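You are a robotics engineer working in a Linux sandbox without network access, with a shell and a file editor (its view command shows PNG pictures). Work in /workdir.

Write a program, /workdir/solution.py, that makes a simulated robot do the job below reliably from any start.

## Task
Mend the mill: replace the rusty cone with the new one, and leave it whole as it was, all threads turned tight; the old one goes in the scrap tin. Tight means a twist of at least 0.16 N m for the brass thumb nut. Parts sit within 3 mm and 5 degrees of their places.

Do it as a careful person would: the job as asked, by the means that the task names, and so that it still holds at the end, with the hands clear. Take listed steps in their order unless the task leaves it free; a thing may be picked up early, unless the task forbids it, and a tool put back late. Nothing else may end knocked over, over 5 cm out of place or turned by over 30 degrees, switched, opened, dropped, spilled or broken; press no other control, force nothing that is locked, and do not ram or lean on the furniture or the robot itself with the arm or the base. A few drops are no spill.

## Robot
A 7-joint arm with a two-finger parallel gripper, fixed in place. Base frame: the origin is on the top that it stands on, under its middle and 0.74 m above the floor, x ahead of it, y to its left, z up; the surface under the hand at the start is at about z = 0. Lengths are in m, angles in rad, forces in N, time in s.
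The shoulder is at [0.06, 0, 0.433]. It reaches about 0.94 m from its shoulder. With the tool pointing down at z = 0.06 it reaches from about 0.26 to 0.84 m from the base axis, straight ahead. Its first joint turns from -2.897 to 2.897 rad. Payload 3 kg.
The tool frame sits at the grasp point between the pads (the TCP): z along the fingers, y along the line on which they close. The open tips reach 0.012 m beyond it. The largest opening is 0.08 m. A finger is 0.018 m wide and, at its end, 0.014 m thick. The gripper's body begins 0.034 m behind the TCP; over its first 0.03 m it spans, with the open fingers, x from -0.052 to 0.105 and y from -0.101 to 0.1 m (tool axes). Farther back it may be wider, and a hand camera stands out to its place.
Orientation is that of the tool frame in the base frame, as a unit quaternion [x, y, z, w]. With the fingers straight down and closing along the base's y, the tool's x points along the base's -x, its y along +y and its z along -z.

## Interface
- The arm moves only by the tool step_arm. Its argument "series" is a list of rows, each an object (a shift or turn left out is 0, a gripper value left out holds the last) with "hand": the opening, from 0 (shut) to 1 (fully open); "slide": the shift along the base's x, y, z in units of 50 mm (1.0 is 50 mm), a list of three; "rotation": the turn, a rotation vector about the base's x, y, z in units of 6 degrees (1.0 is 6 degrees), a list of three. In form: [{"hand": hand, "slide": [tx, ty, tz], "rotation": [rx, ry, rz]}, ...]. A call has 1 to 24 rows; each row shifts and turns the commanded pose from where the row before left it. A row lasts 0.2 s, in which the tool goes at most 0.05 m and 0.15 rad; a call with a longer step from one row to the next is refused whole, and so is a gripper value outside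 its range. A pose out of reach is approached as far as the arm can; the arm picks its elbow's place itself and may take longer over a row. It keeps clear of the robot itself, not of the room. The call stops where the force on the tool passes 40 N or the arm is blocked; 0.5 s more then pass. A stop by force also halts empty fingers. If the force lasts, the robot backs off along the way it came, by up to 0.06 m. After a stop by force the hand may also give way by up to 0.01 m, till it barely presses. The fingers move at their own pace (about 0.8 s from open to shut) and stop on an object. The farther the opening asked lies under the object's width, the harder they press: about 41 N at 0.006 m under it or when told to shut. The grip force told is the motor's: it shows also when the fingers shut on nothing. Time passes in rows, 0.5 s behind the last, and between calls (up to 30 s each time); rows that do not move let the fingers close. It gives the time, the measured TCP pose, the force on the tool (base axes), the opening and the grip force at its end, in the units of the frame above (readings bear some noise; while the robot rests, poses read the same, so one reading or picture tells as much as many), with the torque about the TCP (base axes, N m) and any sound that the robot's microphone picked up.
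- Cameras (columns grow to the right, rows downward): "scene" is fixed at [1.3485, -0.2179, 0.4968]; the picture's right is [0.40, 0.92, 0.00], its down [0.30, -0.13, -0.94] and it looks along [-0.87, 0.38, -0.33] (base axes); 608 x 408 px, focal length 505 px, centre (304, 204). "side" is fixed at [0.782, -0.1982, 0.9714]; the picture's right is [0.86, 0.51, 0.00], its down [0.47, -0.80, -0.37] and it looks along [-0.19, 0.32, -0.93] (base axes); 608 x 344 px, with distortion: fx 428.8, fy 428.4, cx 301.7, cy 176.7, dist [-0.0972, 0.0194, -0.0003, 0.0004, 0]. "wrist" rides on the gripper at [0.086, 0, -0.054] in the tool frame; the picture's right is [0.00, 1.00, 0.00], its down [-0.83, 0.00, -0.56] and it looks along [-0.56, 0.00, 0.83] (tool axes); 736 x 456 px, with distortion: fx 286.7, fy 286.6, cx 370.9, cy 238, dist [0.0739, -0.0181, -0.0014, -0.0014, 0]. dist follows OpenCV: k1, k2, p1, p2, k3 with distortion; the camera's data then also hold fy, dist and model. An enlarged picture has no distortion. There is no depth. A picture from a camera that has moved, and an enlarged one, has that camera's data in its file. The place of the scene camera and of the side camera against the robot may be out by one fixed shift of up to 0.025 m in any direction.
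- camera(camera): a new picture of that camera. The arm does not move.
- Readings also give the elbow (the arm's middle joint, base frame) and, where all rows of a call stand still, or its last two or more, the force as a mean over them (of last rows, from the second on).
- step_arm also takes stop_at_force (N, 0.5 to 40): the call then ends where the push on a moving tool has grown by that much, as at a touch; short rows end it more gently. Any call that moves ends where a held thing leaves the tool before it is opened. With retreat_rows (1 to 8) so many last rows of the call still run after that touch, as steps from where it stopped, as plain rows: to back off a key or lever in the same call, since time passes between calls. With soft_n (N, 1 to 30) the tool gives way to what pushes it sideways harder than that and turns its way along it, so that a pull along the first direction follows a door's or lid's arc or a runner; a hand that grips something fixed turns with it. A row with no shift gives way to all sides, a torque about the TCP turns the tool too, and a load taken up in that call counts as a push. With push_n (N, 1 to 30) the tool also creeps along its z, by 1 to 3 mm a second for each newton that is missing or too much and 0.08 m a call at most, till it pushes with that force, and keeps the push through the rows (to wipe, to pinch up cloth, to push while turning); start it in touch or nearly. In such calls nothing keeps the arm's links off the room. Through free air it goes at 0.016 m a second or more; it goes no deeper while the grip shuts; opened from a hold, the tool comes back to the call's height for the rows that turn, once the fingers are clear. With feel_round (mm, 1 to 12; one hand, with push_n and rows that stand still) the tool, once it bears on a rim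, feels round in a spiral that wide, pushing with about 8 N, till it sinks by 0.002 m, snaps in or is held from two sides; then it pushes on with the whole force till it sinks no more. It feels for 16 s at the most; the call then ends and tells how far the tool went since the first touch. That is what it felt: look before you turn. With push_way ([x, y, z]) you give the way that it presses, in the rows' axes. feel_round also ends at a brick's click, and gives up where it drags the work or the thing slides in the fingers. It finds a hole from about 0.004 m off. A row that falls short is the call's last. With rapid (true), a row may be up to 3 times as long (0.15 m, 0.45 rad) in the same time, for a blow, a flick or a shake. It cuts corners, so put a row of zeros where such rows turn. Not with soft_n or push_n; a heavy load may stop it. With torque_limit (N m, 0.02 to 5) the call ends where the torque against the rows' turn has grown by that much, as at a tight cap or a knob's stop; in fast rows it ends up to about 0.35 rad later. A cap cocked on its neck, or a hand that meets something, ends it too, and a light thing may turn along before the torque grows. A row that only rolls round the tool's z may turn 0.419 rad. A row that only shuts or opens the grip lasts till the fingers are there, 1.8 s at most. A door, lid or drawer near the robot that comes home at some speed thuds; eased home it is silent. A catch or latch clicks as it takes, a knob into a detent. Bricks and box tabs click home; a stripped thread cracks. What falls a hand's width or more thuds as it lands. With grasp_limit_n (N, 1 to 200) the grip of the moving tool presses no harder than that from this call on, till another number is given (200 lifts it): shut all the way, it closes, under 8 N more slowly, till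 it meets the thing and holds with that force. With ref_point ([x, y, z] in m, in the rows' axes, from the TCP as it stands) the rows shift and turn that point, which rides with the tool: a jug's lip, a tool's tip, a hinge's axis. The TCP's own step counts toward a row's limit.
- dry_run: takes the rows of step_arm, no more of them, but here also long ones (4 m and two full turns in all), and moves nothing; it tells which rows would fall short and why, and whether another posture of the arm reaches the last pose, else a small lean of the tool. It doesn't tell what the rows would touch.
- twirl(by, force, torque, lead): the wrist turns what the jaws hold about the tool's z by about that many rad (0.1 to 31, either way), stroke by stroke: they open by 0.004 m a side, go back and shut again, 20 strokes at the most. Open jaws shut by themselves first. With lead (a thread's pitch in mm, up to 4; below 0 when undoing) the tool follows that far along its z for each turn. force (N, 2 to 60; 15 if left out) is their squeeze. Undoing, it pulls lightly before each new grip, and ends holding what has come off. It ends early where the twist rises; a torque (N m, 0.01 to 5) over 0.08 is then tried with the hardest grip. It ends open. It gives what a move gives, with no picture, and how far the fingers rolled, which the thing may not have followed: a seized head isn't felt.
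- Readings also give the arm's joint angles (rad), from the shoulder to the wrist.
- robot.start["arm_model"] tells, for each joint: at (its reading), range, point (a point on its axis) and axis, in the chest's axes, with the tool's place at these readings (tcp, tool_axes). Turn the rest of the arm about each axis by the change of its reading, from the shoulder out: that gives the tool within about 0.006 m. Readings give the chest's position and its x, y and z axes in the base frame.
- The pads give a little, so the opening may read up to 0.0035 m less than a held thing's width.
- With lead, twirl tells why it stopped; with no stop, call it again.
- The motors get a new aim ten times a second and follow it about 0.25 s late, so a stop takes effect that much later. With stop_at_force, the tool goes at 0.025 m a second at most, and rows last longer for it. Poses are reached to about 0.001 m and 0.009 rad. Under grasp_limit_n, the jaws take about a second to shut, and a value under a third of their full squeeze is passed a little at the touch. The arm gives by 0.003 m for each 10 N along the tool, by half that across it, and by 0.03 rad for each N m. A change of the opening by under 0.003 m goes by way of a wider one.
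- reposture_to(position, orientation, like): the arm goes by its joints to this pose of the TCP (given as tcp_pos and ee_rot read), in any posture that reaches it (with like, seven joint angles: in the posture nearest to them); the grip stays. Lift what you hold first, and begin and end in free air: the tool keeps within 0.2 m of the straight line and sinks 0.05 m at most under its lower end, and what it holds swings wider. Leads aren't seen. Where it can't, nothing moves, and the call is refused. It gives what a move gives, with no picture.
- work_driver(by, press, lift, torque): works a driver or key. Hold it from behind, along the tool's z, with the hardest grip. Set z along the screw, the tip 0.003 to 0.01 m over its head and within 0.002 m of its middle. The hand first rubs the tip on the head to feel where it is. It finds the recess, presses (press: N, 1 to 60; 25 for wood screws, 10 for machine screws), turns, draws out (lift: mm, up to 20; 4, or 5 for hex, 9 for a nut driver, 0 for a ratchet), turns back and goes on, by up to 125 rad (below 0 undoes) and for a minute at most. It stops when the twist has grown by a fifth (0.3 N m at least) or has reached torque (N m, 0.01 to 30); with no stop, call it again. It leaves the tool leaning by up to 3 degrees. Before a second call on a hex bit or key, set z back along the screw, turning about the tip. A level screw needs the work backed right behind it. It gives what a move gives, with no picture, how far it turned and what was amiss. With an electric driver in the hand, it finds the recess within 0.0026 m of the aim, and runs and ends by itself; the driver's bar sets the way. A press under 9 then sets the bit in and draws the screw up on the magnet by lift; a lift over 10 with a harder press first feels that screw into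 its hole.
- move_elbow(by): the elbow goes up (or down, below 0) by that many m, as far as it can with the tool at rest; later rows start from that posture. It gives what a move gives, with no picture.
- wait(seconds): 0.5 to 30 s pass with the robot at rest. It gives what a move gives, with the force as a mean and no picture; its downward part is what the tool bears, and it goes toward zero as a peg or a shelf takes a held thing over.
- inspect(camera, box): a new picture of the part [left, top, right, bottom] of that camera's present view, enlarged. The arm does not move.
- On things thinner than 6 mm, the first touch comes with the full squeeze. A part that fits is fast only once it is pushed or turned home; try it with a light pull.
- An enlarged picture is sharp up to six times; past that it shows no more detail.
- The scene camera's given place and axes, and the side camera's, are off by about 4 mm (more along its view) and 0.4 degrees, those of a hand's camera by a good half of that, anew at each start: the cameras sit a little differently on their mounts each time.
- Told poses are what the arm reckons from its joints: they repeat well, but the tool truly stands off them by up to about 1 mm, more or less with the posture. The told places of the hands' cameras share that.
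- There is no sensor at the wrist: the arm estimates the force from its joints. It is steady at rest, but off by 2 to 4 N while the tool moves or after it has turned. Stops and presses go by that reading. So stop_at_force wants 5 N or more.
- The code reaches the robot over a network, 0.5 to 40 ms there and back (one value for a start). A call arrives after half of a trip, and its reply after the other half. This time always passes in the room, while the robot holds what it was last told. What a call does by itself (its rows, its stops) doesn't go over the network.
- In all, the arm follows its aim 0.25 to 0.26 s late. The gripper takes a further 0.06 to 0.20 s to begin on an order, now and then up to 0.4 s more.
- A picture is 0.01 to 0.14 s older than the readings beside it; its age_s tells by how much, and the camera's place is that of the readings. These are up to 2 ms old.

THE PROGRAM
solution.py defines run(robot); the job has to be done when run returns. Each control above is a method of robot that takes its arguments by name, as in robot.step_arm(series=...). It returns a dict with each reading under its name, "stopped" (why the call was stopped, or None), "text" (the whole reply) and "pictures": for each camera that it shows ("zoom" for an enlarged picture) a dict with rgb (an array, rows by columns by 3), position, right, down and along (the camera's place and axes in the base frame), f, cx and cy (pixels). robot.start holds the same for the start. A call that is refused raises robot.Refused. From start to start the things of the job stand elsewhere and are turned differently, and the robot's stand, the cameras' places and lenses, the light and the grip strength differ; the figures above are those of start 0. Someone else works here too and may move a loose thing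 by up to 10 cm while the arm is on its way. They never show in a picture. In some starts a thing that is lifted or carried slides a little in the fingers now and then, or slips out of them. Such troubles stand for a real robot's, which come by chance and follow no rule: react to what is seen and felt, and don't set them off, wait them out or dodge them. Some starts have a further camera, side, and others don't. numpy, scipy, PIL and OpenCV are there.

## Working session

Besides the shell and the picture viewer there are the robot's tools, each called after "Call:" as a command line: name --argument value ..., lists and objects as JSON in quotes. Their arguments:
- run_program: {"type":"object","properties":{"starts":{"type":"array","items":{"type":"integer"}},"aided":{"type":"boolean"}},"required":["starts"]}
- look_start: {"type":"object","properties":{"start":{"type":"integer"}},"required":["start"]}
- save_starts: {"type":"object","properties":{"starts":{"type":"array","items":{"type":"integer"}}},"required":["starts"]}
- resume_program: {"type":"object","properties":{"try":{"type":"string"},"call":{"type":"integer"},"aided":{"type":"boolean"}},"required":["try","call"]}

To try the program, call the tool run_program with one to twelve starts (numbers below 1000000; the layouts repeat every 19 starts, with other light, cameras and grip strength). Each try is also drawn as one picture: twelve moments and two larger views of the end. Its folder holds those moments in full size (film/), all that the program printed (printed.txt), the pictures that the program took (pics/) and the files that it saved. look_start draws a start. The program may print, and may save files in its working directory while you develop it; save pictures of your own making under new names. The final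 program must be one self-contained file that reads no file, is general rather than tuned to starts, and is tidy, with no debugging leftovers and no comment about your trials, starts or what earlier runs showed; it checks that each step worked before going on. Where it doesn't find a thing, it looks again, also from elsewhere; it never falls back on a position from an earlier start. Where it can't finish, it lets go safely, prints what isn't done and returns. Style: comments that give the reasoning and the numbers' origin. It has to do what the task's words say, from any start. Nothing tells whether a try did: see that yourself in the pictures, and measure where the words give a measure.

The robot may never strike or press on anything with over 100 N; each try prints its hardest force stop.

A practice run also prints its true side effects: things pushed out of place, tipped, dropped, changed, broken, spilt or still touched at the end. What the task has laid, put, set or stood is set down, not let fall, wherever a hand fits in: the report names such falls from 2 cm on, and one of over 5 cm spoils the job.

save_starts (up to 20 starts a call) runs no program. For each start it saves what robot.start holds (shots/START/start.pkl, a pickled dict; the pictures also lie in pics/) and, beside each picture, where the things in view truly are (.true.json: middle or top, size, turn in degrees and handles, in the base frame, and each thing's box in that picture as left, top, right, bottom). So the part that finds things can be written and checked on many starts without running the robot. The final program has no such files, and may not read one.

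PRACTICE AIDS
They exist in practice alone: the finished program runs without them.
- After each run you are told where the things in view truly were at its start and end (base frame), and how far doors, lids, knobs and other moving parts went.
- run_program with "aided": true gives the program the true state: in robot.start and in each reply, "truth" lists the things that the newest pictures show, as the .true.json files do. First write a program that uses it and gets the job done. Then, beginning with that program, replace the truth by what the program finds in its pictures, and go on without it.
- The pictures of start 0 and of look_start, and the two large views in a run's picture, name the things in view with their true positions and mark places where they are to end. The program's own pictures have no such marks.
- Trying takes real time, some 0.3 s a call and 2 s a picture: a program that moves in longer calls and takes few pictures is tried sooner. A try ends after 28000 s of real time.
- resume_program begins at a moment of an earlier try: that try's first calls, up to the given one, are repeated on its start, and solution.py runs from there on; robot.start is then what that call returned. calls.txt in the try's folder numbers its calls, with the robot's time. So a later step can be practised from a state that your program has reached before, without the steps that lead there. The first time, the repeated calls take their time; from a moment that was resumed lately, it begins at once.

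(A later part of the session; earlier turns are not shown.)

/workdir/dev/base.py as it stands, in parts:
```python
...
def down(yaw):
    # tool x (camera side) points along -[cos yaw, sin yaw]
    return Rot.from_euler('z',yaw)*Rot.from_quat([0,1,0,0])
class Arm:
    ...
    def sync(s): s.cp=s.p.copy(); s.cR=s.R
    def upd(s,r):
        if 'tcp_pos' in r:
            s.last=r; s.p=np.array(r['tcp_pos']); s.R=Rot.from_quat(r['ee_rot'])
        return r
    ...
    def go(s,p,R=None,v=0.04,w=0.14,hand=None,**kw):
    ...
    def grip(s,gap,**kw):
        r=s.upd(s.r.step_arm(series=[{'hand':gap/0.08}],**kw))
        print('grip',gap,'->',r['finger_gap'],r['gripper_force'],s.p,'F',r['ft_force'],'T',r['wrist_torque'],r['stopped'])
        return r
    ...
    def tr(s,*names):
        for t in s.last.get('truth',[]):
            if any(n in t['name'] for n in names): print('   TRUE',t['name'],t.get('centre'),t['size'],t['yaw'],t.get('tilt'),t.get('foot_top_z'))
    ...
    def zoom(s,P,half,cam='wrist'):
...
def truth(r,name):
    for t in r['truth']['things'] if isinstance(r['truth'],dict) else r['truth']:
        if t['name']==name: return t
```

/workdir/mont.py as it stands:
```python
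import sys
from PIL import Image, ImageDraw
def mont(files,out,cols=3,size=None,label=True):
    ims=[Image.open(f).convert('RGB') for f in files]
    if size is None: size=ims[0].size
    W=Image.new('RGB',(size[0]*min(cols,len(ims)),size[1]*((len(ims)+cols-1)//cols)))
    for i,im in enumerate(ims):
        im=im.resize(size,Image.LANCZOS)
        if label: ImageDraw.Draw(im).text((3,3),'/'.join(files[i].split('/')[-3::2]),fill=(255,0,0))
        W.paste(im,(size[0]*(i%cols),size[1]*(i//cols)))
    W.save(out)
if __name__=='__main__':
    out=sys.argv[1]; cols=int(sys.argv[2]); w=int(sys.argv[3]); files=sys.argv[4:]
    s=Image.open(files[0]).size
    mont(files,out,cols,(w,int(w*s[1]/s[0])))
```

Call:
resume_program --try "007_start2" --call 98 --aided true

```text
start 2: the program ran to its end; ended at 161 s after 17 calls; force stops 0; side effects: pm hopper is still touched; picture: runs/008_start2/film.png
truly, at the start (base frame, m): new cone middle [0.648, 0.04, 0.045], turned 80.0 degrees; brass hopper middle [0.5, 0.12, 0.117], turned 0.0 degrees; hopper lid middle [0.5, 0.12, 0.146], turned 0.0 degrees; mill crank middle [0.535, 0.12, 0.176], turned 0.0 degrees; brass thumb nut middle [0.5, 0.12, 0.182], turned 0.0 degrees; scrap top [0.711, 0.179, 0.004], turned 83.0 degrees; poppy mill leaflet middle [0.496, 0.46, 0.133], turned -1.0 degrees
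truly, at the end (base frame, m): new cone middle [0.648, 0.04, 0.045], turned 80.0 degrees; brass hopper middle [0.496, 0.119, 0.226], turned 2.0 degrees; hopper lid middle [0.33, 0.06, 0.012], turned 0.0 degrees; mill crank middle [0.395, -0.07, 0.019], turned 0.0 degrees; brass thumb nut middle [0.5, -0.05, 0.008], turned 120.0 degrees; rusty cone middle [0.5, 0.12, 0.128], turned 0.0 degrees; scrap top [0.711, 0.179, 0.004], turned 83.0 degrees; scrap tin middle [0.711, 0.179, 0.015], turned 83.0 degrees; poppy mill leaflet middle [0.496, 0.46, 0.133], turned -1.0 degrees
go [0.5  0.12 0.26] err [ 0.7 -0.9  0.2] [-0.1  0.2 -0. ] F [0.3, 0.5, -1.8] T [-0.14, 0.06, -0.04] gap 0.0799 q7 -0.239
go [0.498 0.078 0.26 ] err [ 0.1 -0.3 -0.7] [-0.   0.3 -0.1] F [0.9, -2.5, -0.8] T [0.24, -0.17, -0.03] gap 0.0165 q7 -0.3
go [0.498 0.078 0.16 ] err [ 1.  -0.2 -0.3] [-0.   0.4 -0.1] F [2.1, -1.0, -1.1] T [0.05, -0.22, 0.0] gap 0.0165 q7 -0.344
[-2.192, -0.906, 2.253, 1.904, 0.639, 1.571, -0.344]
go [0.498 0.078 0.138] err [ 1.1 -0.1 -0.3] [ 0.1  0.3 -0.1] F [-1.8, 1.4, -0.3] T [-0.01, 0.06, 0.25] gap 0.0165 q7 -0.353
go [0.4991 0.0779 0.1392] err [ 0.7 -1.  -0.5] [ 0.1  0.3 -0.1] F [-1.5, 0.8, -0.4] T [0.0, 0.06, 0.2] gap 0.0165 q7 -0.354
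grip 0 -> 0.0041 43.1 [0.5013 0.0772 0.1404] F [0.5, -0.1, 2.7] T [0.0, 0.12, 0.18] None
   TRUE brass hopper [0.5, 0.119, 0.117] [0.086, 0.088, 0.047] 1.0 1 [0.092, 0.141]
   TRUE hopper lid [0.33, 0.06, 0.012] [0.09, 0.092, 0.023] 0.0 0 [0.0, 0.023]
go [0.498  0.078  0.1604] err [ 0.8 -0.3 -0.2] [-0.1  0.2 -0.1] F [-0.6, -0.5, -3.1] T [0.04, 0.19, -0.06] gap 0.0041 q7 -0.347
   TRUE brass hopper [0.497, 0.12, 0.137] [0.086, 0.088, 0.047] 2.0 1 [0.113, 0.161]
   TRUE rusty cone [0.5, 0.12, 0.128] [0.035, 0.035, 0.09] 0.0 0 [0.083, 0.173]
go [0.498  0.078  0.2504] err [ 0.3 -0.4 -0.5] [-0.1  0.3 -0.1] F [-1.9, -0.1, -3.6] T [0.01, 0.11, -0.03] gap 0.0041 q7 -0.305
   TRUE brass hopper [0.496, 0.119, 0.226] [0.086, 0.088, 0.047] 2.0 1 [0.202, 0.25]
   TRUE rusty cone [0.5, 0.12, 0.128] [0.035, 0.035, 0.09] 0.0 0 [0.083, 0.173]
```

```bash
cd /workdir; d=$(ls -d runs/* | tail -1); python3 mont.py m.png 3 640 $(ls $d/pics/*.png | grep -v 000_)
```

```text
(no output)
```

View /workdir/m.png

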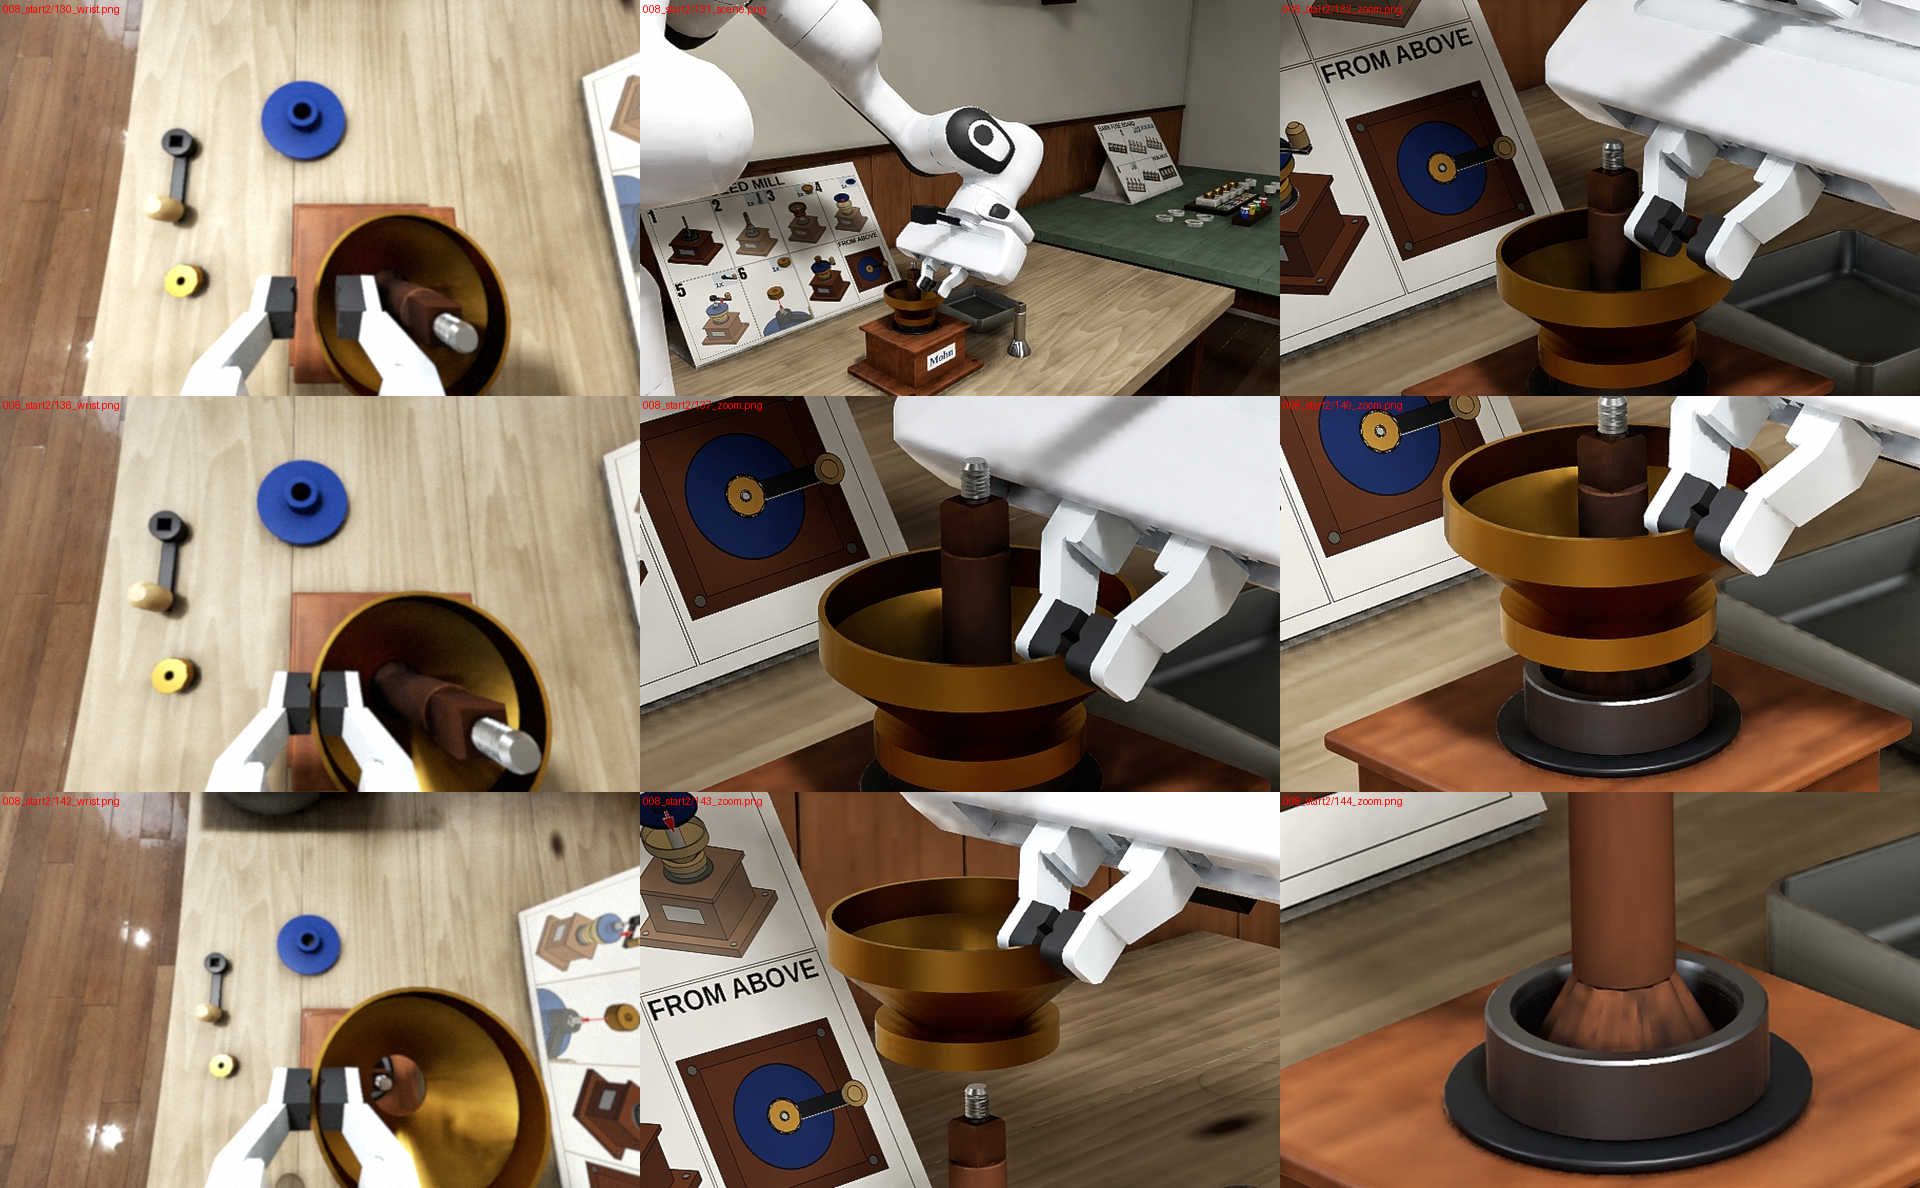

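```bash
cd /workdir; cat > dev/e7.py <<'E'
def lean(yaw,th): return Rot.from_euler('z',yaw)*Rot.from_euler('y',th)*down(0)
def run(robot):
    a=Arm(robot); a.verbose=False
    M=np.array([0.5,0.12,0])
    r=a.upd(robot.move_elbow(by=0.2)); print(r['text']); a.sync()
    R=lean(-np.pi/2,np.radians(45)); P=M+[-0.212,0.10,0]
    a.go(P+[0,0,0.26],R); print(a.last['joint angles'])
    a.go(P+[0,0,0.056]); print(a.last['joint angles'])
    a.go(P+[0,0,0.040],v=0.001,stop_at_force=5)
    a.grip(0.014); a.go(P+[0,0,0.075],v=0.01); a.tr('brass hopper'); robot.camera(camera='wrist')
    a.go(P+[0,0,0.26]); a.go(M+[0,0,0.26],down(0),hand=0.4); print(a.last['joint angles'])
    a.go(M+[0,0,0.168]); a.grip(0); robot.camera(camera='wrist')
    a.go(M+[0,0,0.29],v=0.01); a.tr('cone'); robot.camera(camera='wrist'); a.zoom(M+[0,0,0.10],0.04,'scene')
    a.zoom(M+[0,0,0.21],0.04)
    T=np.array([0.711,0.179,0])
    a.go(T+[0,0,0.29]); a.go(T+[0,0,0.096]);  a.go(T+[0,0,0.080],v=0.001,stop_at_force=5)
    a.grip(0.04); a.go(T+[0,0,0.2]); a.tr('cone');
    C=np.array([0.648,0.04,0]); R=down(np.radians(-10))
    a.go(C+[0,0,0.2],R); a.go(C+[0,0,0.13]); a.zoom(C+[0,0,0.09],0.02); a.zoom(C+[0,0,0.05],0.06)
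    a.go(C+[0,0,0.085]); a.grip(0); a.go(C+[0,0,0.29]); a.tr('cone')
    a.go(M+[0,0,0.29],down(0)); a.go(M+[0,0,0.275],v=0.005); a.tr('cone');a.zoom(M+[0,0,0.19],0.03)
    a.go(M+[0,0,0.255],v=0.001,stop_at_force=6); a.tr('cone')
    if not a.last['stopped']: a.go(M+[0,0,0.175],v=0.005,stop_at_force=10); a.tr('cone')
    if not a.last['stopped']: a.go(M+[0,0,0.16],v=0.001,stop_at_force=6); a.tr('cone')
E
cat dev/base.py dev/e7.py > solution.py; tail -5 runs/008_start2/calls.txt
```

```text
111 158.8 s inspect
112 161.3 s step_arm
113 161.4 s camera
114 161.4 s inspect
115 161.4 s inspect
```

Call:
resume_program --try "008_start2" --call 112 --aided true

```text
start 2: the program ran to its end; ended at 210 s after 35 calls; force stops 0; side effects: none; picture: runs/009_start2/film.png
truly, at the start (base frame, m): new cone middle [0.648, 0.04, 0.045], turned 80.0 degrees; brass hopper middle [0.5, 0.12, 0.117], turned 0.0 degrees; hopper lid middle [0.5, 0.12, 0.146], turned 0.0 degrees; mill crank middle [0.535, 0.12, 0.176], turned 0.0 degrees; brass thumb nut middle [0.5, 0.12, 0.182], turned 0.0 degrees; scrap top [0.711, 0.179, 0.004], turned 83.0 degrees; poppy mill leaflet middle [0.496, 0.46, 0.133], turned -1.0 degrees
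truly, at the end (base frame, m): new cone middle [0.649, 0.04, 0.045], turned 80.0 degrees; brass hopper middle [0.331, 0.222, 0.024], turned -88.0 degrees; hopper lid middle [0.33, 0.06, 0.012], turned 0.0 degrees; mill crank middle [0.395, -0.07, 0.019], turned 0.0 degrees; brass thumb nut middle [0.5, -0.05, 0.008], turned 120.0 degrees; rusty cone middle [0.712, 0.178, 0.049], turned 0.0 degrees; scrap top [0.711, 0.179, 0.004], turned 83.0 degrees; scrap tin middle [0.711, 0.179, 0.015], turned 83.0 degrees; poppy mill leaflet middle [0.496, 0.46, 0.133], turned -1.0 degrees
t 40 N
[-2.028, 0.415, 2.623, 3.032, 1.562, 0.435, 0.696]
[-1.909, -0.677, 2.587, 2.738, 2.262, 1.164, 0.098]
STOP stopped in row 12: the force on the tool changed by as much as was asked; t
go [0.288 0.22  0.04 ] err [0.8 0.5 7.4] [0.  0.1 0. ] F [-1.1, 0.2, 1.7] T [0.01, -0.02, 0.05] gap 0.0041 q7 0.093
grip 0.014 -> 0.014 0.0 [0.2887 0.2205 0.0473] F [-0.1, 0.1, 0.8] T [0.0, -0.03, 0.11] None
   TRUE brass hopper [0.331, 0.222, 0.024] [0.086, 0.088, 0.047] -88.0 0 [0.0, 0.047]
[-2.063, -0.042, 2.337, 2.545, 0.051, 0.569, 0.229]
grip 0 -> 0.0178 43.1 [0.4995 0.1202 0.1675] F [0.2, 2.6, 0.7] T [-0.43, 0.1, -0.34] None
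   TRUE new cone [0.648, 0.04, 0.045] [0.035, 0.035, 0.09] 80.0 0 [0.0, 0.09]
   TRUE rusty cone [0.5, 0.119, 0.25] [0.035, 0.035, 0.09] 0.0 0 [0.205, 0.295]
STOP stopped in row 11: the force on the tool changed by as much as was asked; t
go [0.711 0.179 0.08 ] err [ 0.  -0.5  8.7] [-0.2  0.  -0.1] F [-0.5, 1.1, -2.2] T [0.05, -0.13, 0.21] gap 0.0178 q7 -0.195
grip 0.04 -> 0.04 0.0 [0.7111 0.1786 0.0888] F [-0.8, 1.6, -0.7] T [-0.01, -0.13, 0.2] None
   TRUE new cone [0.648, 0.04, 0.045] [0.035, 0.035, 0.09] 80.0 0 [0.0, 0.09]
   TRUE rusty cone [0.712, 0.178, 0.049] [0.035, 0.035, 0.09] 0.0 0 [0.004, 0.094]
grip 0 -> 0.0178 42.8 [0.6481 0.0408 0.0845] F [-0.6, 0.4, 0.8] T [0.23, -0.27, 0.04] None
STOP stopped in row 6: the held thing left the tool; the commanded pose is now t
go [0.648 0.04  0.29 ] err [  0.   -0.3 -23.8] [ 0.2 -0.2  0. ] F [-1.0, 0.8, -1.6] T [0.04, -0.07, 0.02] gap 0.0 q7 -0.22
   TRUE new cone [0.649, 0.04, 0.045] [0.035, 0.035, 0.09] 80.0 0 [0.0, 0.09]
   TRUE rusty cone [0.712, 0.178, 0.049] [0.035, 0.035, 0.09] 0.0 0 [0.004, 0.094]
   TRUE new cone [0.649, 0.04, 0.045] [0.035, 0.035, 0.09] 80.0 0 [0.0, 0.09]
   TRUE rusty cone [0.712, 0.178, 0.049] [0.035, 0.035, 0.09] 0.0 0 [0.004, 0.094]
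go [0.5   0.12  0.255] err [-0.4  0.8 -1.7] [0.  0.1 0. ] F [-0.4, 0.2, 0.4] T [-0.02, 0.1, 0.04] gap 0.0 q7 -0.096
   TRUE new cone [0.649, 0.04, 0.045] [0.035, 0.035, 0.09] 80.0 0 [0.0, 0.09]
   TRUE rusty cone [0.712, 0.178, 0.049] [0.035, 0.035, 0.09] 0.0 0 [0.004, 0.094]
STOP stopped in row 14: the force on the tool changed by as much as was asked; t
go [0.5   0.12  0.175] err [-0.6  0.8 22.3] [-0.1  0.1  0. ] F [-1.1, -1.1, 1.7] T [-0.02, 0.04, -0.08] gap 0.0 q7 -0.26
   TRUE new cone [0.649, 0.04, 0.045] [0.035, 0.035, 0.09] 80.0 0 [0.0, 0.09]
   TRUE rusty cone [0.712, 0.178, 0.049] [0.035, 0.035, 0.09] 0.0 0 [0.004, 0.094]
```

```bash
cd /workdir; d=$(ls -d runs/* | tail -1); head -30 $d/printed.txt; python3 mont.py m.png 3 640 $(ls $d/pics/*.png | grep -v 000_)
```

```text
clock: 163.0
tcp_pos: [0.4982, 0.0774, 0.2495]
ee_rot: [0.001, 0.923, -0.001, -0.385]
ft_force: [-1.8, 0.4, -2.2]
wrist_torque: [-0.12, 0.07, 0.09]
finger_gap: 0.0041
gripper_force: 42.8
joint angles: [-2.686, -0.461, 2.794, 1.96, 0.208, 1.546, -0.012]
elbow: [0.261, 0.0671, 0.682]
out of reach, approached as far as the arm can: row 1
chest position: [-0.0002, -0.0002, 0.433]
chest axes: [[1.0, 0.0, 0.0], [0.0, 1.0, 0.0], [0.0, 0.0, 1.0]]
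stops so far: 1, the hardest at 40 N
[-2.028, 0.415, 2.623, 3.032, 1.562, 0.435, 0.696]
[-1.909, -0.677, 2.587, 2.738, 2.262, 1.164, 0.098]
STOP stopped in row 12: the force on the tool changed by as much as was asked; t
go [0.288 0.22  0.04 ] err [0.8 0.5 7.4] [0.  0.1 0. ] F [-1.1, 0.2, 1.7] T [0.01, -0.02, 0.05] gap 0.0041 q7 0.093
grip 0.014 -> 0.014 0.0 [0.2887 0.2205 0.0473] F [-0.1, 0.1, 0.8] T [0.0, -0.03, 0.11] None
   TRUE brass hopper [0.331, 0.222, 0.024] [0.086, 0.088, 0.047] -88.0 0 [0.0, 0.047]
[-2.063, -0.042, 2.337, 2.545, 0.051, 0.569, 0.229]
grip 0 -> 0.0178 43.1 [0.4995 0.1202 0.1675] F [0.2, 2.6, 0.7] T [-0.43, 0.1, -0.34] None
   TRUE new cone [0.648, 0.04, 0.045] [0.035, 0.035, 0.09] 80.0 0 [0.0, 0.09]
   TRUE rusty cone [0.5, 0.119, 0.25] [0.035, 0.035, 0.09] 0.0 0 [0.205, 0.295]
STOP stopped in row 11: the force on the tool changed by as much as was asked; t
go [0.711 0.179 0.08 ] err [ 0.  -0.5  8.7] [-0.2  0.  -0.1] F [-0.5, 1.1, -2.2] T [0.05, -0.13, 0.21] gap 0.0178 q7 -0.195
grip 0.04 -> 0.04 0.0 [0.7111 0.1786 0.0888] F [-0.8, 1.6, -0.7] T [-0.01, -0.13, 0.2] None
   TRUE new cone [0.648, 0.04, 0.045] [0.035, 0.035, 0.09] 80.0 0 [0.0, 0.09]
   TRUE rusty cone [0.712, 0.178, 0.049] [0.035, 0.035, 0.09] 0.0 0 [0.004, 0.094]
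grip 0 -> 0.0178 42.8 [0.6481 0.0408 0.0845] F [-0.6, 0.4, 0.8] T [0.23, -0.27, 0.04] None
STOP stopped in row 6: the held thing left the tool; the commanded pose is now t
```

View /workdir/m.png

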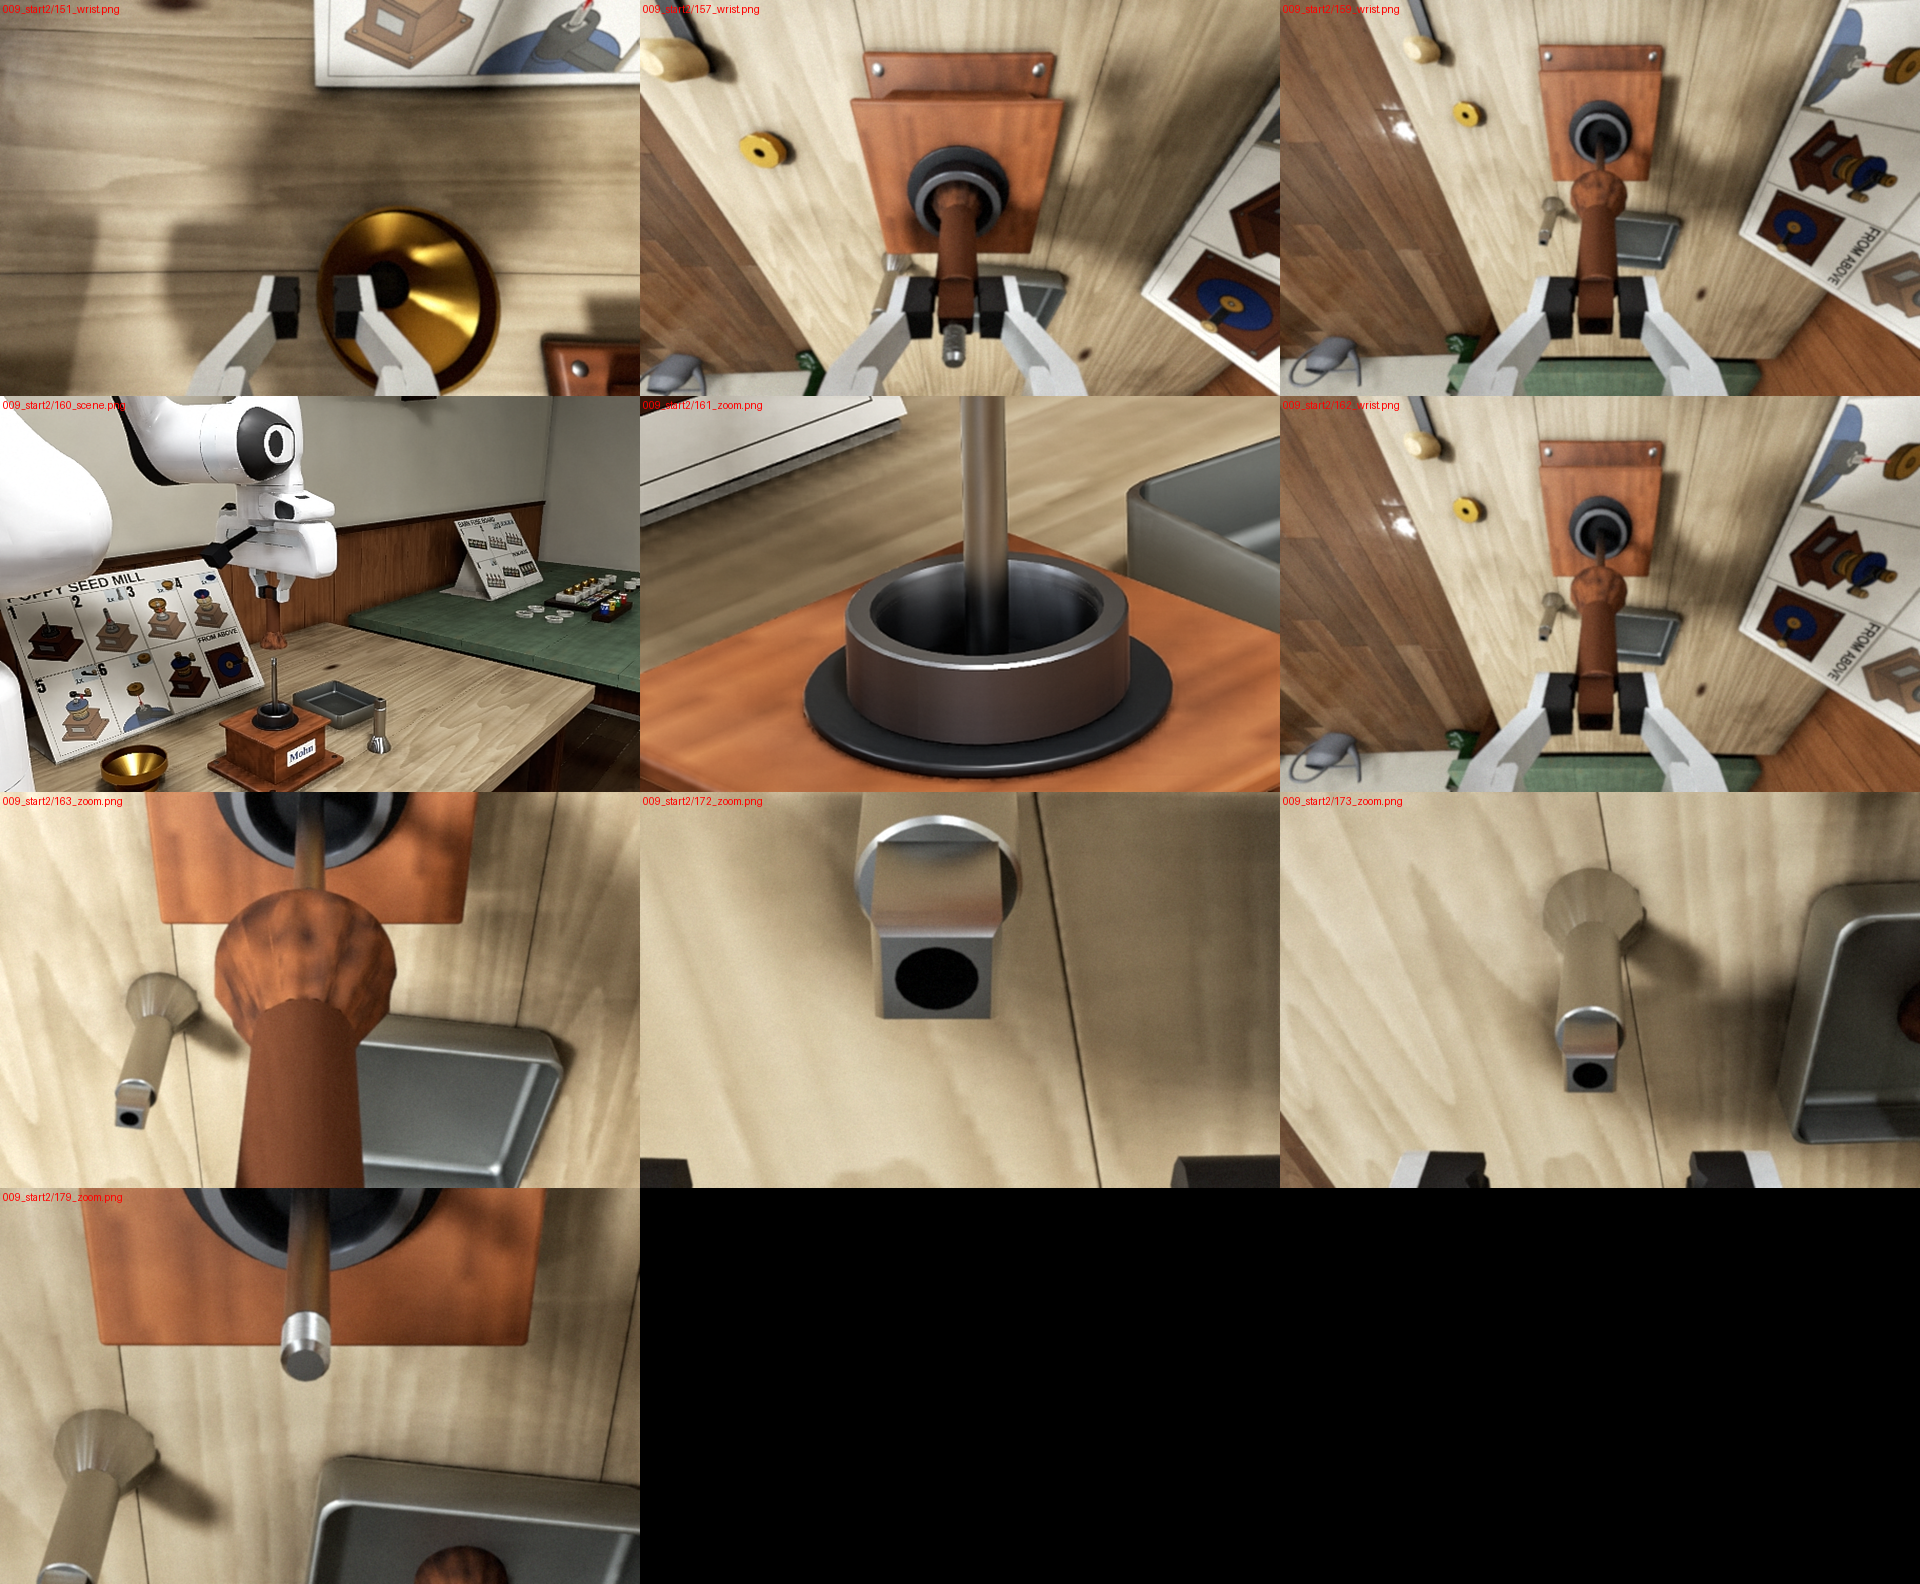

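```bash
cd /workdir; cat > dev/e8.py <<'E'
def lean(yaw,th): return Rot.from_euler('z',yaw)*Rot.from_euler('y',th)*down(0)
def run(robot):
    a=Arm(robot); a.verbose=False
    M=np.array([0.5,0.12,0])
    C=np.array([0.648,0.04,0]); R=down(np.radians(-10))
    a.go(C+[0,0,0.2])
    r=a.upd(robot.reposture_to(position=list(C+[0,0,0.2]),orientation=list(R.as_quat()),like=[0,0.3,0,2.1,0,0.7,0.2])); print(r['text']); a.sync()
    a.go(C+[0,0,0.13],R)
    a.go(C+[0,0,0.088]); a.grip(0); a.go(C+[0,0,0.29]); a.tr('new cone')
    if a.last['finger_gap']<0.005:
        a.grip(0.04); a.go(C+[0,0,0.088]); a.grip(0); a.go(C+[0,0,0.29]); a.tr('new cone')
    a.go(M+[0,0,0.29],down(0)); a.go(M+[0,0,0.278],v=0.005); a.tr('new cone');a.zoom(M+[0,0,0.19],0.03)
    a.go(M+[0,0,0.255],v=0.001,stop_at_force=6); a.tr('new cone')
    if not a.last['stopped']: a.go(M+[0,0,0.176],v=0.005,stop_at_force=10); a.tr('new cone')
    if not a.last['stopped']: a.go(M+[0,0,0.16],v=0.001,stop_at_force=6); a.tr('new cone')
    a.grip(0.03); a.go(M+[0,0,0.26]); a.tr('new cone')
    R=lean(-np.pi/2,np.radians(45)); P=np.array([0.331-0.042,0.222,0])
    a.go(P+[0,0,0.26],R,hand=0.2); print(a.last['joint angles'])
    a.go(P+[0,0,0.06]); a.go(P+[0,0,0.047],v=0.004); print(a.last['joint angles'])
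    a.grip(0); a.go(P+[0,0,0.26],v=0.02); a.tr('brass hopper')
    R=lean(0,np.radians(45)); G=M+[0,-0.042,0]
    a.go(G+[0,0,0.26],R); a.tr('brass hopper'); print(a.last['joint angles']); robot.camera(camera='wrist')
    h=truth(a.last,'brass hopper')['centre']; G[:2]+=M[:2]-h[:2]
    a.go(G+[0,0,0.24]); a.go(G+[0,0,0.15],v=0.004,stop_at_force=8); a.tr('brass hopper')
    a.go(G+[0,0,0.13],v=0.001,stop_at_force=5); a.tr('brass hopper')
    a.grip(0.016); a.go(G+[0,0,0.26],v=0.02); a.tr('brass hopper')
    L=np.array([0.33,0.06,0])
    a.go(L+[0,0,0.26],down(0),hand=0.6); a.go(L+[0,0,0.04]); a.go(L+[0,0,0.024]); a.grip(0); a.go(L+[0,0,0.24],v=0.02); a.tr('lid')
    a.go(M+[0,0,0.24]); a.tr('lid'); a.go(M+[0,0,0.21]); a.go(M+[0,0,0.165],v=0.002,stop_at_force=6); a.tr('lid')
    if not a.last['stopped']: a.go(M+[0,0,0.15],v=0.001,stop_at_force=6); a.tr('lid')
    a.grip(0.045); a.go(M+[0,0,0.24]); a.tr('lid','new cone')
    L=np.array([0.36,-0.07,0])
    a.go(L+[0,0,0.24],down(0),hand=0.6); a.go(L+[0,0,0.04]); a.go(L+[0,0,0.0145]); a.grip(0); a.go(L+[0,0,0.24],v=0.02); a.tr('crank')
    a.go(M+[0,0,0.24]); a.tr('crank'); a.go(M+[0,0,0.2]); a.go(M+[0,0,0.177],v=0.001,stop_at_force=6); a.tr('crank')
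    if not a.last['stopped']: a.go(M+[0,0,0.16],v=0.001,stop_at_force=6); a.tr('crank')
    a.grip(0.045); a.go(M+[0,0,0.24]); a.tr('crank','new cone')
    L=np.array([0.5,-0.05,0])
    a.go(L+[0,0,0.24],down(np.pi/2),hand=0.6); a.go(L+[0,0,0.04]); a.go(L+[0,0,0.0145]); a.grip(0); a.go(L+[0,0,0.24],v=0.02); a.tr('nut')
    a.go(M+[0,0,0.24],down(np.pi*0.9)); a.go(M+[0,0,0.205]); a.tr('nut');  print(a.last['joint angles'])
    a.go(M+[0,0,0.19],v=0.001,stop_at_force=5); a.tr('nut')
E
cat dev/base.py dev/e8.py > solution.py; sed -n '133,140p' runs/009_start2/calls.txt
```

```text
133 190.2 s step_arm
134 191.2 s step_arm
135 192.3 s step_arm
136 193.8 s step_arm
137 194.7 s step_arm
138 194.8 s inspect
139 194.8 s inspect
140 195.8 s step_arm
```

Call:
resume_program --try "009_start2" --call 137 --aided true

```text
start 2: the program ran to its end; ended at 312 s after 60 calls; force stops 0; side effects: none; picture: runs/010_start2/film.png
truly, at the start (base frame, m): new cone middle [0.648, 0.04, 0.045], turned 80.0 degrees; brass hopper middle [0.5, 0.12, 0.117], turned 0.0 degrees; hopper lid middle [0.5, 0.12, 0.146], turned 0.0 degrees; mill crank middle [0.535, 0.12, 0.176], turned 0.0 degrees; brass thumb nut middle [0.5, 0.12, 0.182], turned 0.0 degrees; scrap top [0.711, 0.179, 0.004], turned 83.0 degrees; poppy mill leaflet middle [0.496, 0.46, 0.133], turned -1.0 degrees
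truly, at the end (base frame, m): new cone middle [0.703, 0.076, 0.014], turned 130.0 degrees; brass hopper middle [0.5, 0.12, 0.117], turned 2.0 degrees; hopper lid middle [0.33, 0.06, 0.012], turned 0.0 degrees; mill crank middle [0.395, -0.07, 0.019], turned 0.0 degrees; brass thumb nut middle [0.5, -0.05, 0.008], turned 120.0 degrees; rusty cone middle [0.712, 0.178, 0.049], turned 0.0 degrees; scrap top [0.711, 0.179, 0.004], turned 83.0 degrees
> 0.0159 0.0 [0.502  0.0787 0.1405] F [-1.2, -0.4, 0.5] T [0.02, -0.12, -0.16] None
   TRUE brass hopper [0.5, 0.12, 0.117] [0.086, 0.088, 0.047] 2.0 0 [0.093, 0.14]
grip 0 -> 0.0 33.5 [0.3301 0.0606 0.2464] F [-1.1, 0.2, 1.3] T [-0.17, 0.27, -0.11] None
   TRUE hopper lid [0.33, 0.06, 0.012] [0.09, 0.092, 0.023] 0.0 0 [0.0, 0.023]
   TRUE hopper lid [0.33, 0.06, 0.012] [0.09, 0.092, 0.023] 0.0 0 [0.0, 0.023]
go [0.5   0.12  0.165] err [ -0.2   0.7 221.1] [0.2 0.1 0. ] F [-0.3, -0.8, -1.6] T [0.02, 0.1, -0.03] gap 0.0 q7 0.651
   TRUE hopper lid [0.33, 0.06, 0.012] [0.09, 0.092, 0.023] 0.0 0 [0.0, 0.023]
go [0.5  0.12 0.15] err [  0.    0.6 221.7] [0.2 0.1 0. ] F [0.6, 0.1, 0.8] T [-0.09, 0.1, -0.02] gap 0.0 q7 0.651
   TRUE hopper lid [0.33, 0.06, 0.012] [0.09, 0.092, 0.023] 0.0 0 [0.0, 0.023]
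grip 0.045 -> 0.0448 0.0 [0.5    0.1206 0.3717] F [1.2, -0.4, 0.6] T [-0.06, 0.13, 0.0] None
   TRUE new cone [0.703, 0.076, 0.014] [0.035, 0.035, 0.09] 130.0 96 [-0.016, 0.043]
   TRUE hopper lid [0.33, 0.06, 0.012] [0.09, 0.092, 0.023] 0.0 0 [0.0, 0.023]
grip 0 -> 0.0 33.5 [ 0.3603 -0.07    0.2365] F [1.3, -0.1, -1.0] T [0.13, 0.01, 0.01] None
   TRUE mill crank [0.395, -0.07, 0.019] [0.099, 0.03, 0.038] 0.0 0 [0.0, 0.038]
   TRUE mill crank [0.395, -0.07, 0.019] [0.099, 0.03, 0.038] 0.0 0 [0.0, 0.038]
go [0.5   0.12  0.177] err [ -0.2   0.6 221.2] [0.3 0.1 0. ] F [-0.2, 0.7, 1.8] T [-0.1, 0.04, -0.21] gap 0.0 q7 0.515
   TRUE mill crank [0.395, -0.07, 0.019] [0.099, 0.03, 0.038] 0.0 0 [0.0, 0.038]
go [0.5  0.12 0.16] err [  0.2   0.9 221.3] [0.3 0.  0. ] F [-0.3, -0.1, -0.3] T [0.08, -0.05, 0.14] gap 0.0 q7 0.501
   TRUE mill crank [0.395, -0.07, 0.019] [0.099, 0.03, 0.038] 0.0 0 [0.0, 0.038]
grip 0.045 -> 0.0454 0.0 [0.5002 0.1209 0.3812] F [-0.2, 0.2, -0.7] T [0.08, -0.05, 0.12] None
   TRUE new cone [0.703, 0.076, 0.014] [0.035, 0.035, 0.09] 130.0 96 [-0.016, 0.043]
   TRUE mill crank [0.395, -0.07, 0.019] [0.099, 0.03, 0.038] 0.0 0 [0.0, 0.038]
grip 0 -> 0.0 29.1 [ 0.5002 -0.0497  0.2357] F [1.0, 0.9, -1.5] T [0.15, -0.15, 0.01] None
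   TRUE brass thumb nut [0.5, -0.05, 0.008] [0.029, 0.029, 0.016] 120.0 0 [0.0, 0.016]
   TRUE brass thumb nut [0.5, -0.05, 0.008] [0.029, 0.029, 0.016] 120.0 0 [0.0, 0.016]
[1.7, -0.925, -1.182, 2.306, -0.852, 1.398, -1.897]
go [0.5  0.12 0.19] err [  0.    0.4 220.8] [-0.2  0.1 -0.1] F [0.0, -0.1, 0.3] T [-0.04, 0.03, 0.01] gap 0.0 q7 -1.892
   TRUE brass thumb nut [0.5, -0.05, 0.008] [0.029, 0.029, 0.016] 120.0 0 [0.0, 0.016]
```

```bash
cd /workdir; d=$(ls -d runs/* | tail -1); head -52 $d/printed.txt | cut -c1-150; tail -1 $d/calls.txt
```

```text
clock: 200.2
tcp_pos: [0.6484, 0.0397, 0.2]
ee_rot: [0.087, 0.996, 0.003, 0.0]
ft_force: [-0.1, 1.0, 1.1]
wrist_torque: [0.11, -0.04, 0.11]
finger_gap: 0.04
gripper_force: 0.0
joint angles: [0.07, 0.469, -0.003, 2.072, 0.012, 0.599, 0.232]
elbow: [0.2761, 0.0149, 0.677]
chest position: [-0.0002, -0.0002, 0.433]
chest axes: [[1.0, 0.0, 0.0], [0.0, 1.0, 0.0], [0.0, 0.0, 1.0]]
stops so far: 1, the hardest at 40 N
grip 0 -> 0.0132 42.9 [0.6473 0.0402 0.088 ] F [-0.1, 0.8, 0.0] T [0.09, 0.12, 0.01] None
STOP stopped in row 6: the held thing left the tool; the commanded pose is now t
go [0.648 0.04  0.29 ] err [  0.2   0.3 -22.7] [-0.4 -0.3 -0.1] F [-0.6, 1.1, -1.4] T [0.03, -0.05, -0.02] gap 0.0 q7 0.248
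   TRUE new cone [0.703, 0.076, 0.014] [0.035, 0.035, 0.09] 130.0 96 [-0.016, 0.043]
grip 0.04 -> 0.04 0.0 [0.6474 0.0405 0.2657] F [-0.6, 0.8, -0.9] T [0.12, -0.02, 0.04] None
grip 0 -> 0.0 33.4 [0.6475 0.0399 0.0859] F [-0.6, 1.2, -0.6] T [0.05, 0.1, 0.14] None
   TRUE new cone [0.703, 0.076, 0.014] [0.035, 0.035, 0.09] 130.0 96 [-0.016, 0.043]
   TRUE new cone [0.703, 0.076, 0.014] [0.035, 0.035, 0.09] 130.0 96 [-0.016, 0.043]
go [0.5   0.12  0.255] err [-0.5 -0.2 -2.5] [0.  0.  0.2] F [-0.8, -0.8, -0.2] T [0.22, 0.05, -0.02] gap 0.0 q7 0.269
   TRUE new cone [0.703, 0.076, 0.014] [0.035, 0.035, 0.09] 130.0 96 [-0.016, 0.043]
STOP stopped in row 13: the force on the tool changed by as much as was asked; t
go [0.5   0.12  0.176] err [-0.2  0.  21.6] [0.  0.  0.2] F [0.9, 0.6, -0.8] T [-0.09, 0.17, -0.04] gap 0.0 q7 0.29
   TRUE new cone [0.703, 0.076, 0.014] [0.035, 0.035, 0.09] 130.0 96 [-0.016, 0.043]
grip 0.03 -> 0.03 0.0 [0.4999 0.12   0.1976] F [-0.5, 0.0, -0.7] T [-0.02, 0.04, -0.06] None
   TRUE new cone [0.703, 0.076, 0.014] [0.035, 0.035, 0.09] 130.0 96 [-0.016, 0.043]
[1.171, -0.435, -0.565, 3.035, 1.592, 0.396, 0.679]
[1.141, 0.686, -0.48, 2.716, 2.271, 1.141, 0.058]
grip 0 -> 0.0041 43.3 [0.2887 0.2207 0.0472] F [-0.7, -2.7, 0.1] T [0.22, -0.18, 0.26] None
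   TRUE brass hopper [0.331, 0.224, 0.236] [0.086, 0.088, 0.047] -87.0 0 [0.212, 0.259]
   TRUE brass hopper [0.498, 0.118, 0.236] [0.086, 0.088, 0.047] 2.0 0 [0.212, 0.26]
[0.785, 0.538, -0.716, 1.946, 0.342, 1.609, -0.127]
go [0.502 0.08  0.15 ] err [-0.1 -0.8  0.3] [-0.3 -0.1 -0. ] F [0.6, 2.2, -1.3] T [-0.32, 0.05, 0.33] gap 0.0041 q7 -0.195
   TRUE brass hopper [0.5, 0.121, 0.126] [0.086, 0.088, 0.047] 2.0 0 [0.102, 0.15]
STOP stopped in row 13: the force on the tool changed by as much as was asked; t
go [0.502 0.08  0.13 ] err [ 0.1 -1.3 10.5] [-0.3 -0.1 -0. ] F [-1.2, -0.5, 1.4] T [0.02, -0.12, -0.12] gap 0.0041 q7 -0.211
   TRUE brass hopper [0.5, 0.12, 0.117] [0.086, 0.088, 0.047] 2.0 0 [0.093, 0.14]
grip 0.016 -> 0.0159 0.0 [0.502  0.0787 0.1405] F [-1.2, -0.4, 0.5] T [0.02, -0.12, -0.16] None
   TRUE brass hopper [0.5, 0.12, 0.117] [0.086, 0.088, 0.047] 2.0 0 [0.093, 0.14]
grip 0 -> 0.0 33.5 [0.3301 0.0606 0.2464] F [-1.1, 0.2, 1.3] T [-0.17, 0.27, -0.11] None
   TRUE hopper lid [0.33, 0.06, 0.012] [0.09, 0.092, 0.023] 0.0 0 [0.0, 0.023]
   TRUE hopper lid [0.33, 0.06, 0.012] [0.09, 0.092, 0.023] 0.0 0 [0.0, 0.023]
go [0.5   0.12  0.165] err [ -0.2   0.7 221.1] [0.2 0.1 0. ] F [-0.3, -0.8, -1.6] T [0.02, 0.1, -0.03] gap 0.0 q7 0.651
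   TRUE hopper lid [0.33, 0.06, 0.012] [0.09, 0.092, 0.023] 0.0 0 [0.0, 0.023]
go [0.5  0.12 0.15] err [  0.    0.6 221.7] [0.2 0.1 0. ] F [0.6, 0.1, 0.8] T [-0.09, 0.1, -0.02] gap 0.0 q7 0.651
   TRUE hopper lid [0.33, 0.06, 0.012] [0.09, 0.092, 0.023] 0.0 0 [0.0, 0.023]
grip 0.045 -> 0.0448 0.0 [0.5    0.1206 0.3717] F [1.2, -0.4, 0.6] T [-0.06, 0.13, 0.0] None
   TRUE new cone [0.703, 0.076, 0.014] [0.035, 0.035, 0.09] 130.0 96 [-0.016, 0.043]
   TRUE hopper lid [0.33, 0.06, 0.012] [0.09, 0.092, 0.023] 0.0 0 [0.0, 0.023]
grip 0 -> 0.0 33.5 [ 0.3603 -0.07    0.2365] F [1.3, -0.1, -1.0] T [0.13, 0.01, 0.01] None
   TRUE mill crank [0.395, -0.07, 0.019] [0.099, 0.03, 0.038] 0.0 0 [0.0, 0.038]
197 312.0 s step_arm
```

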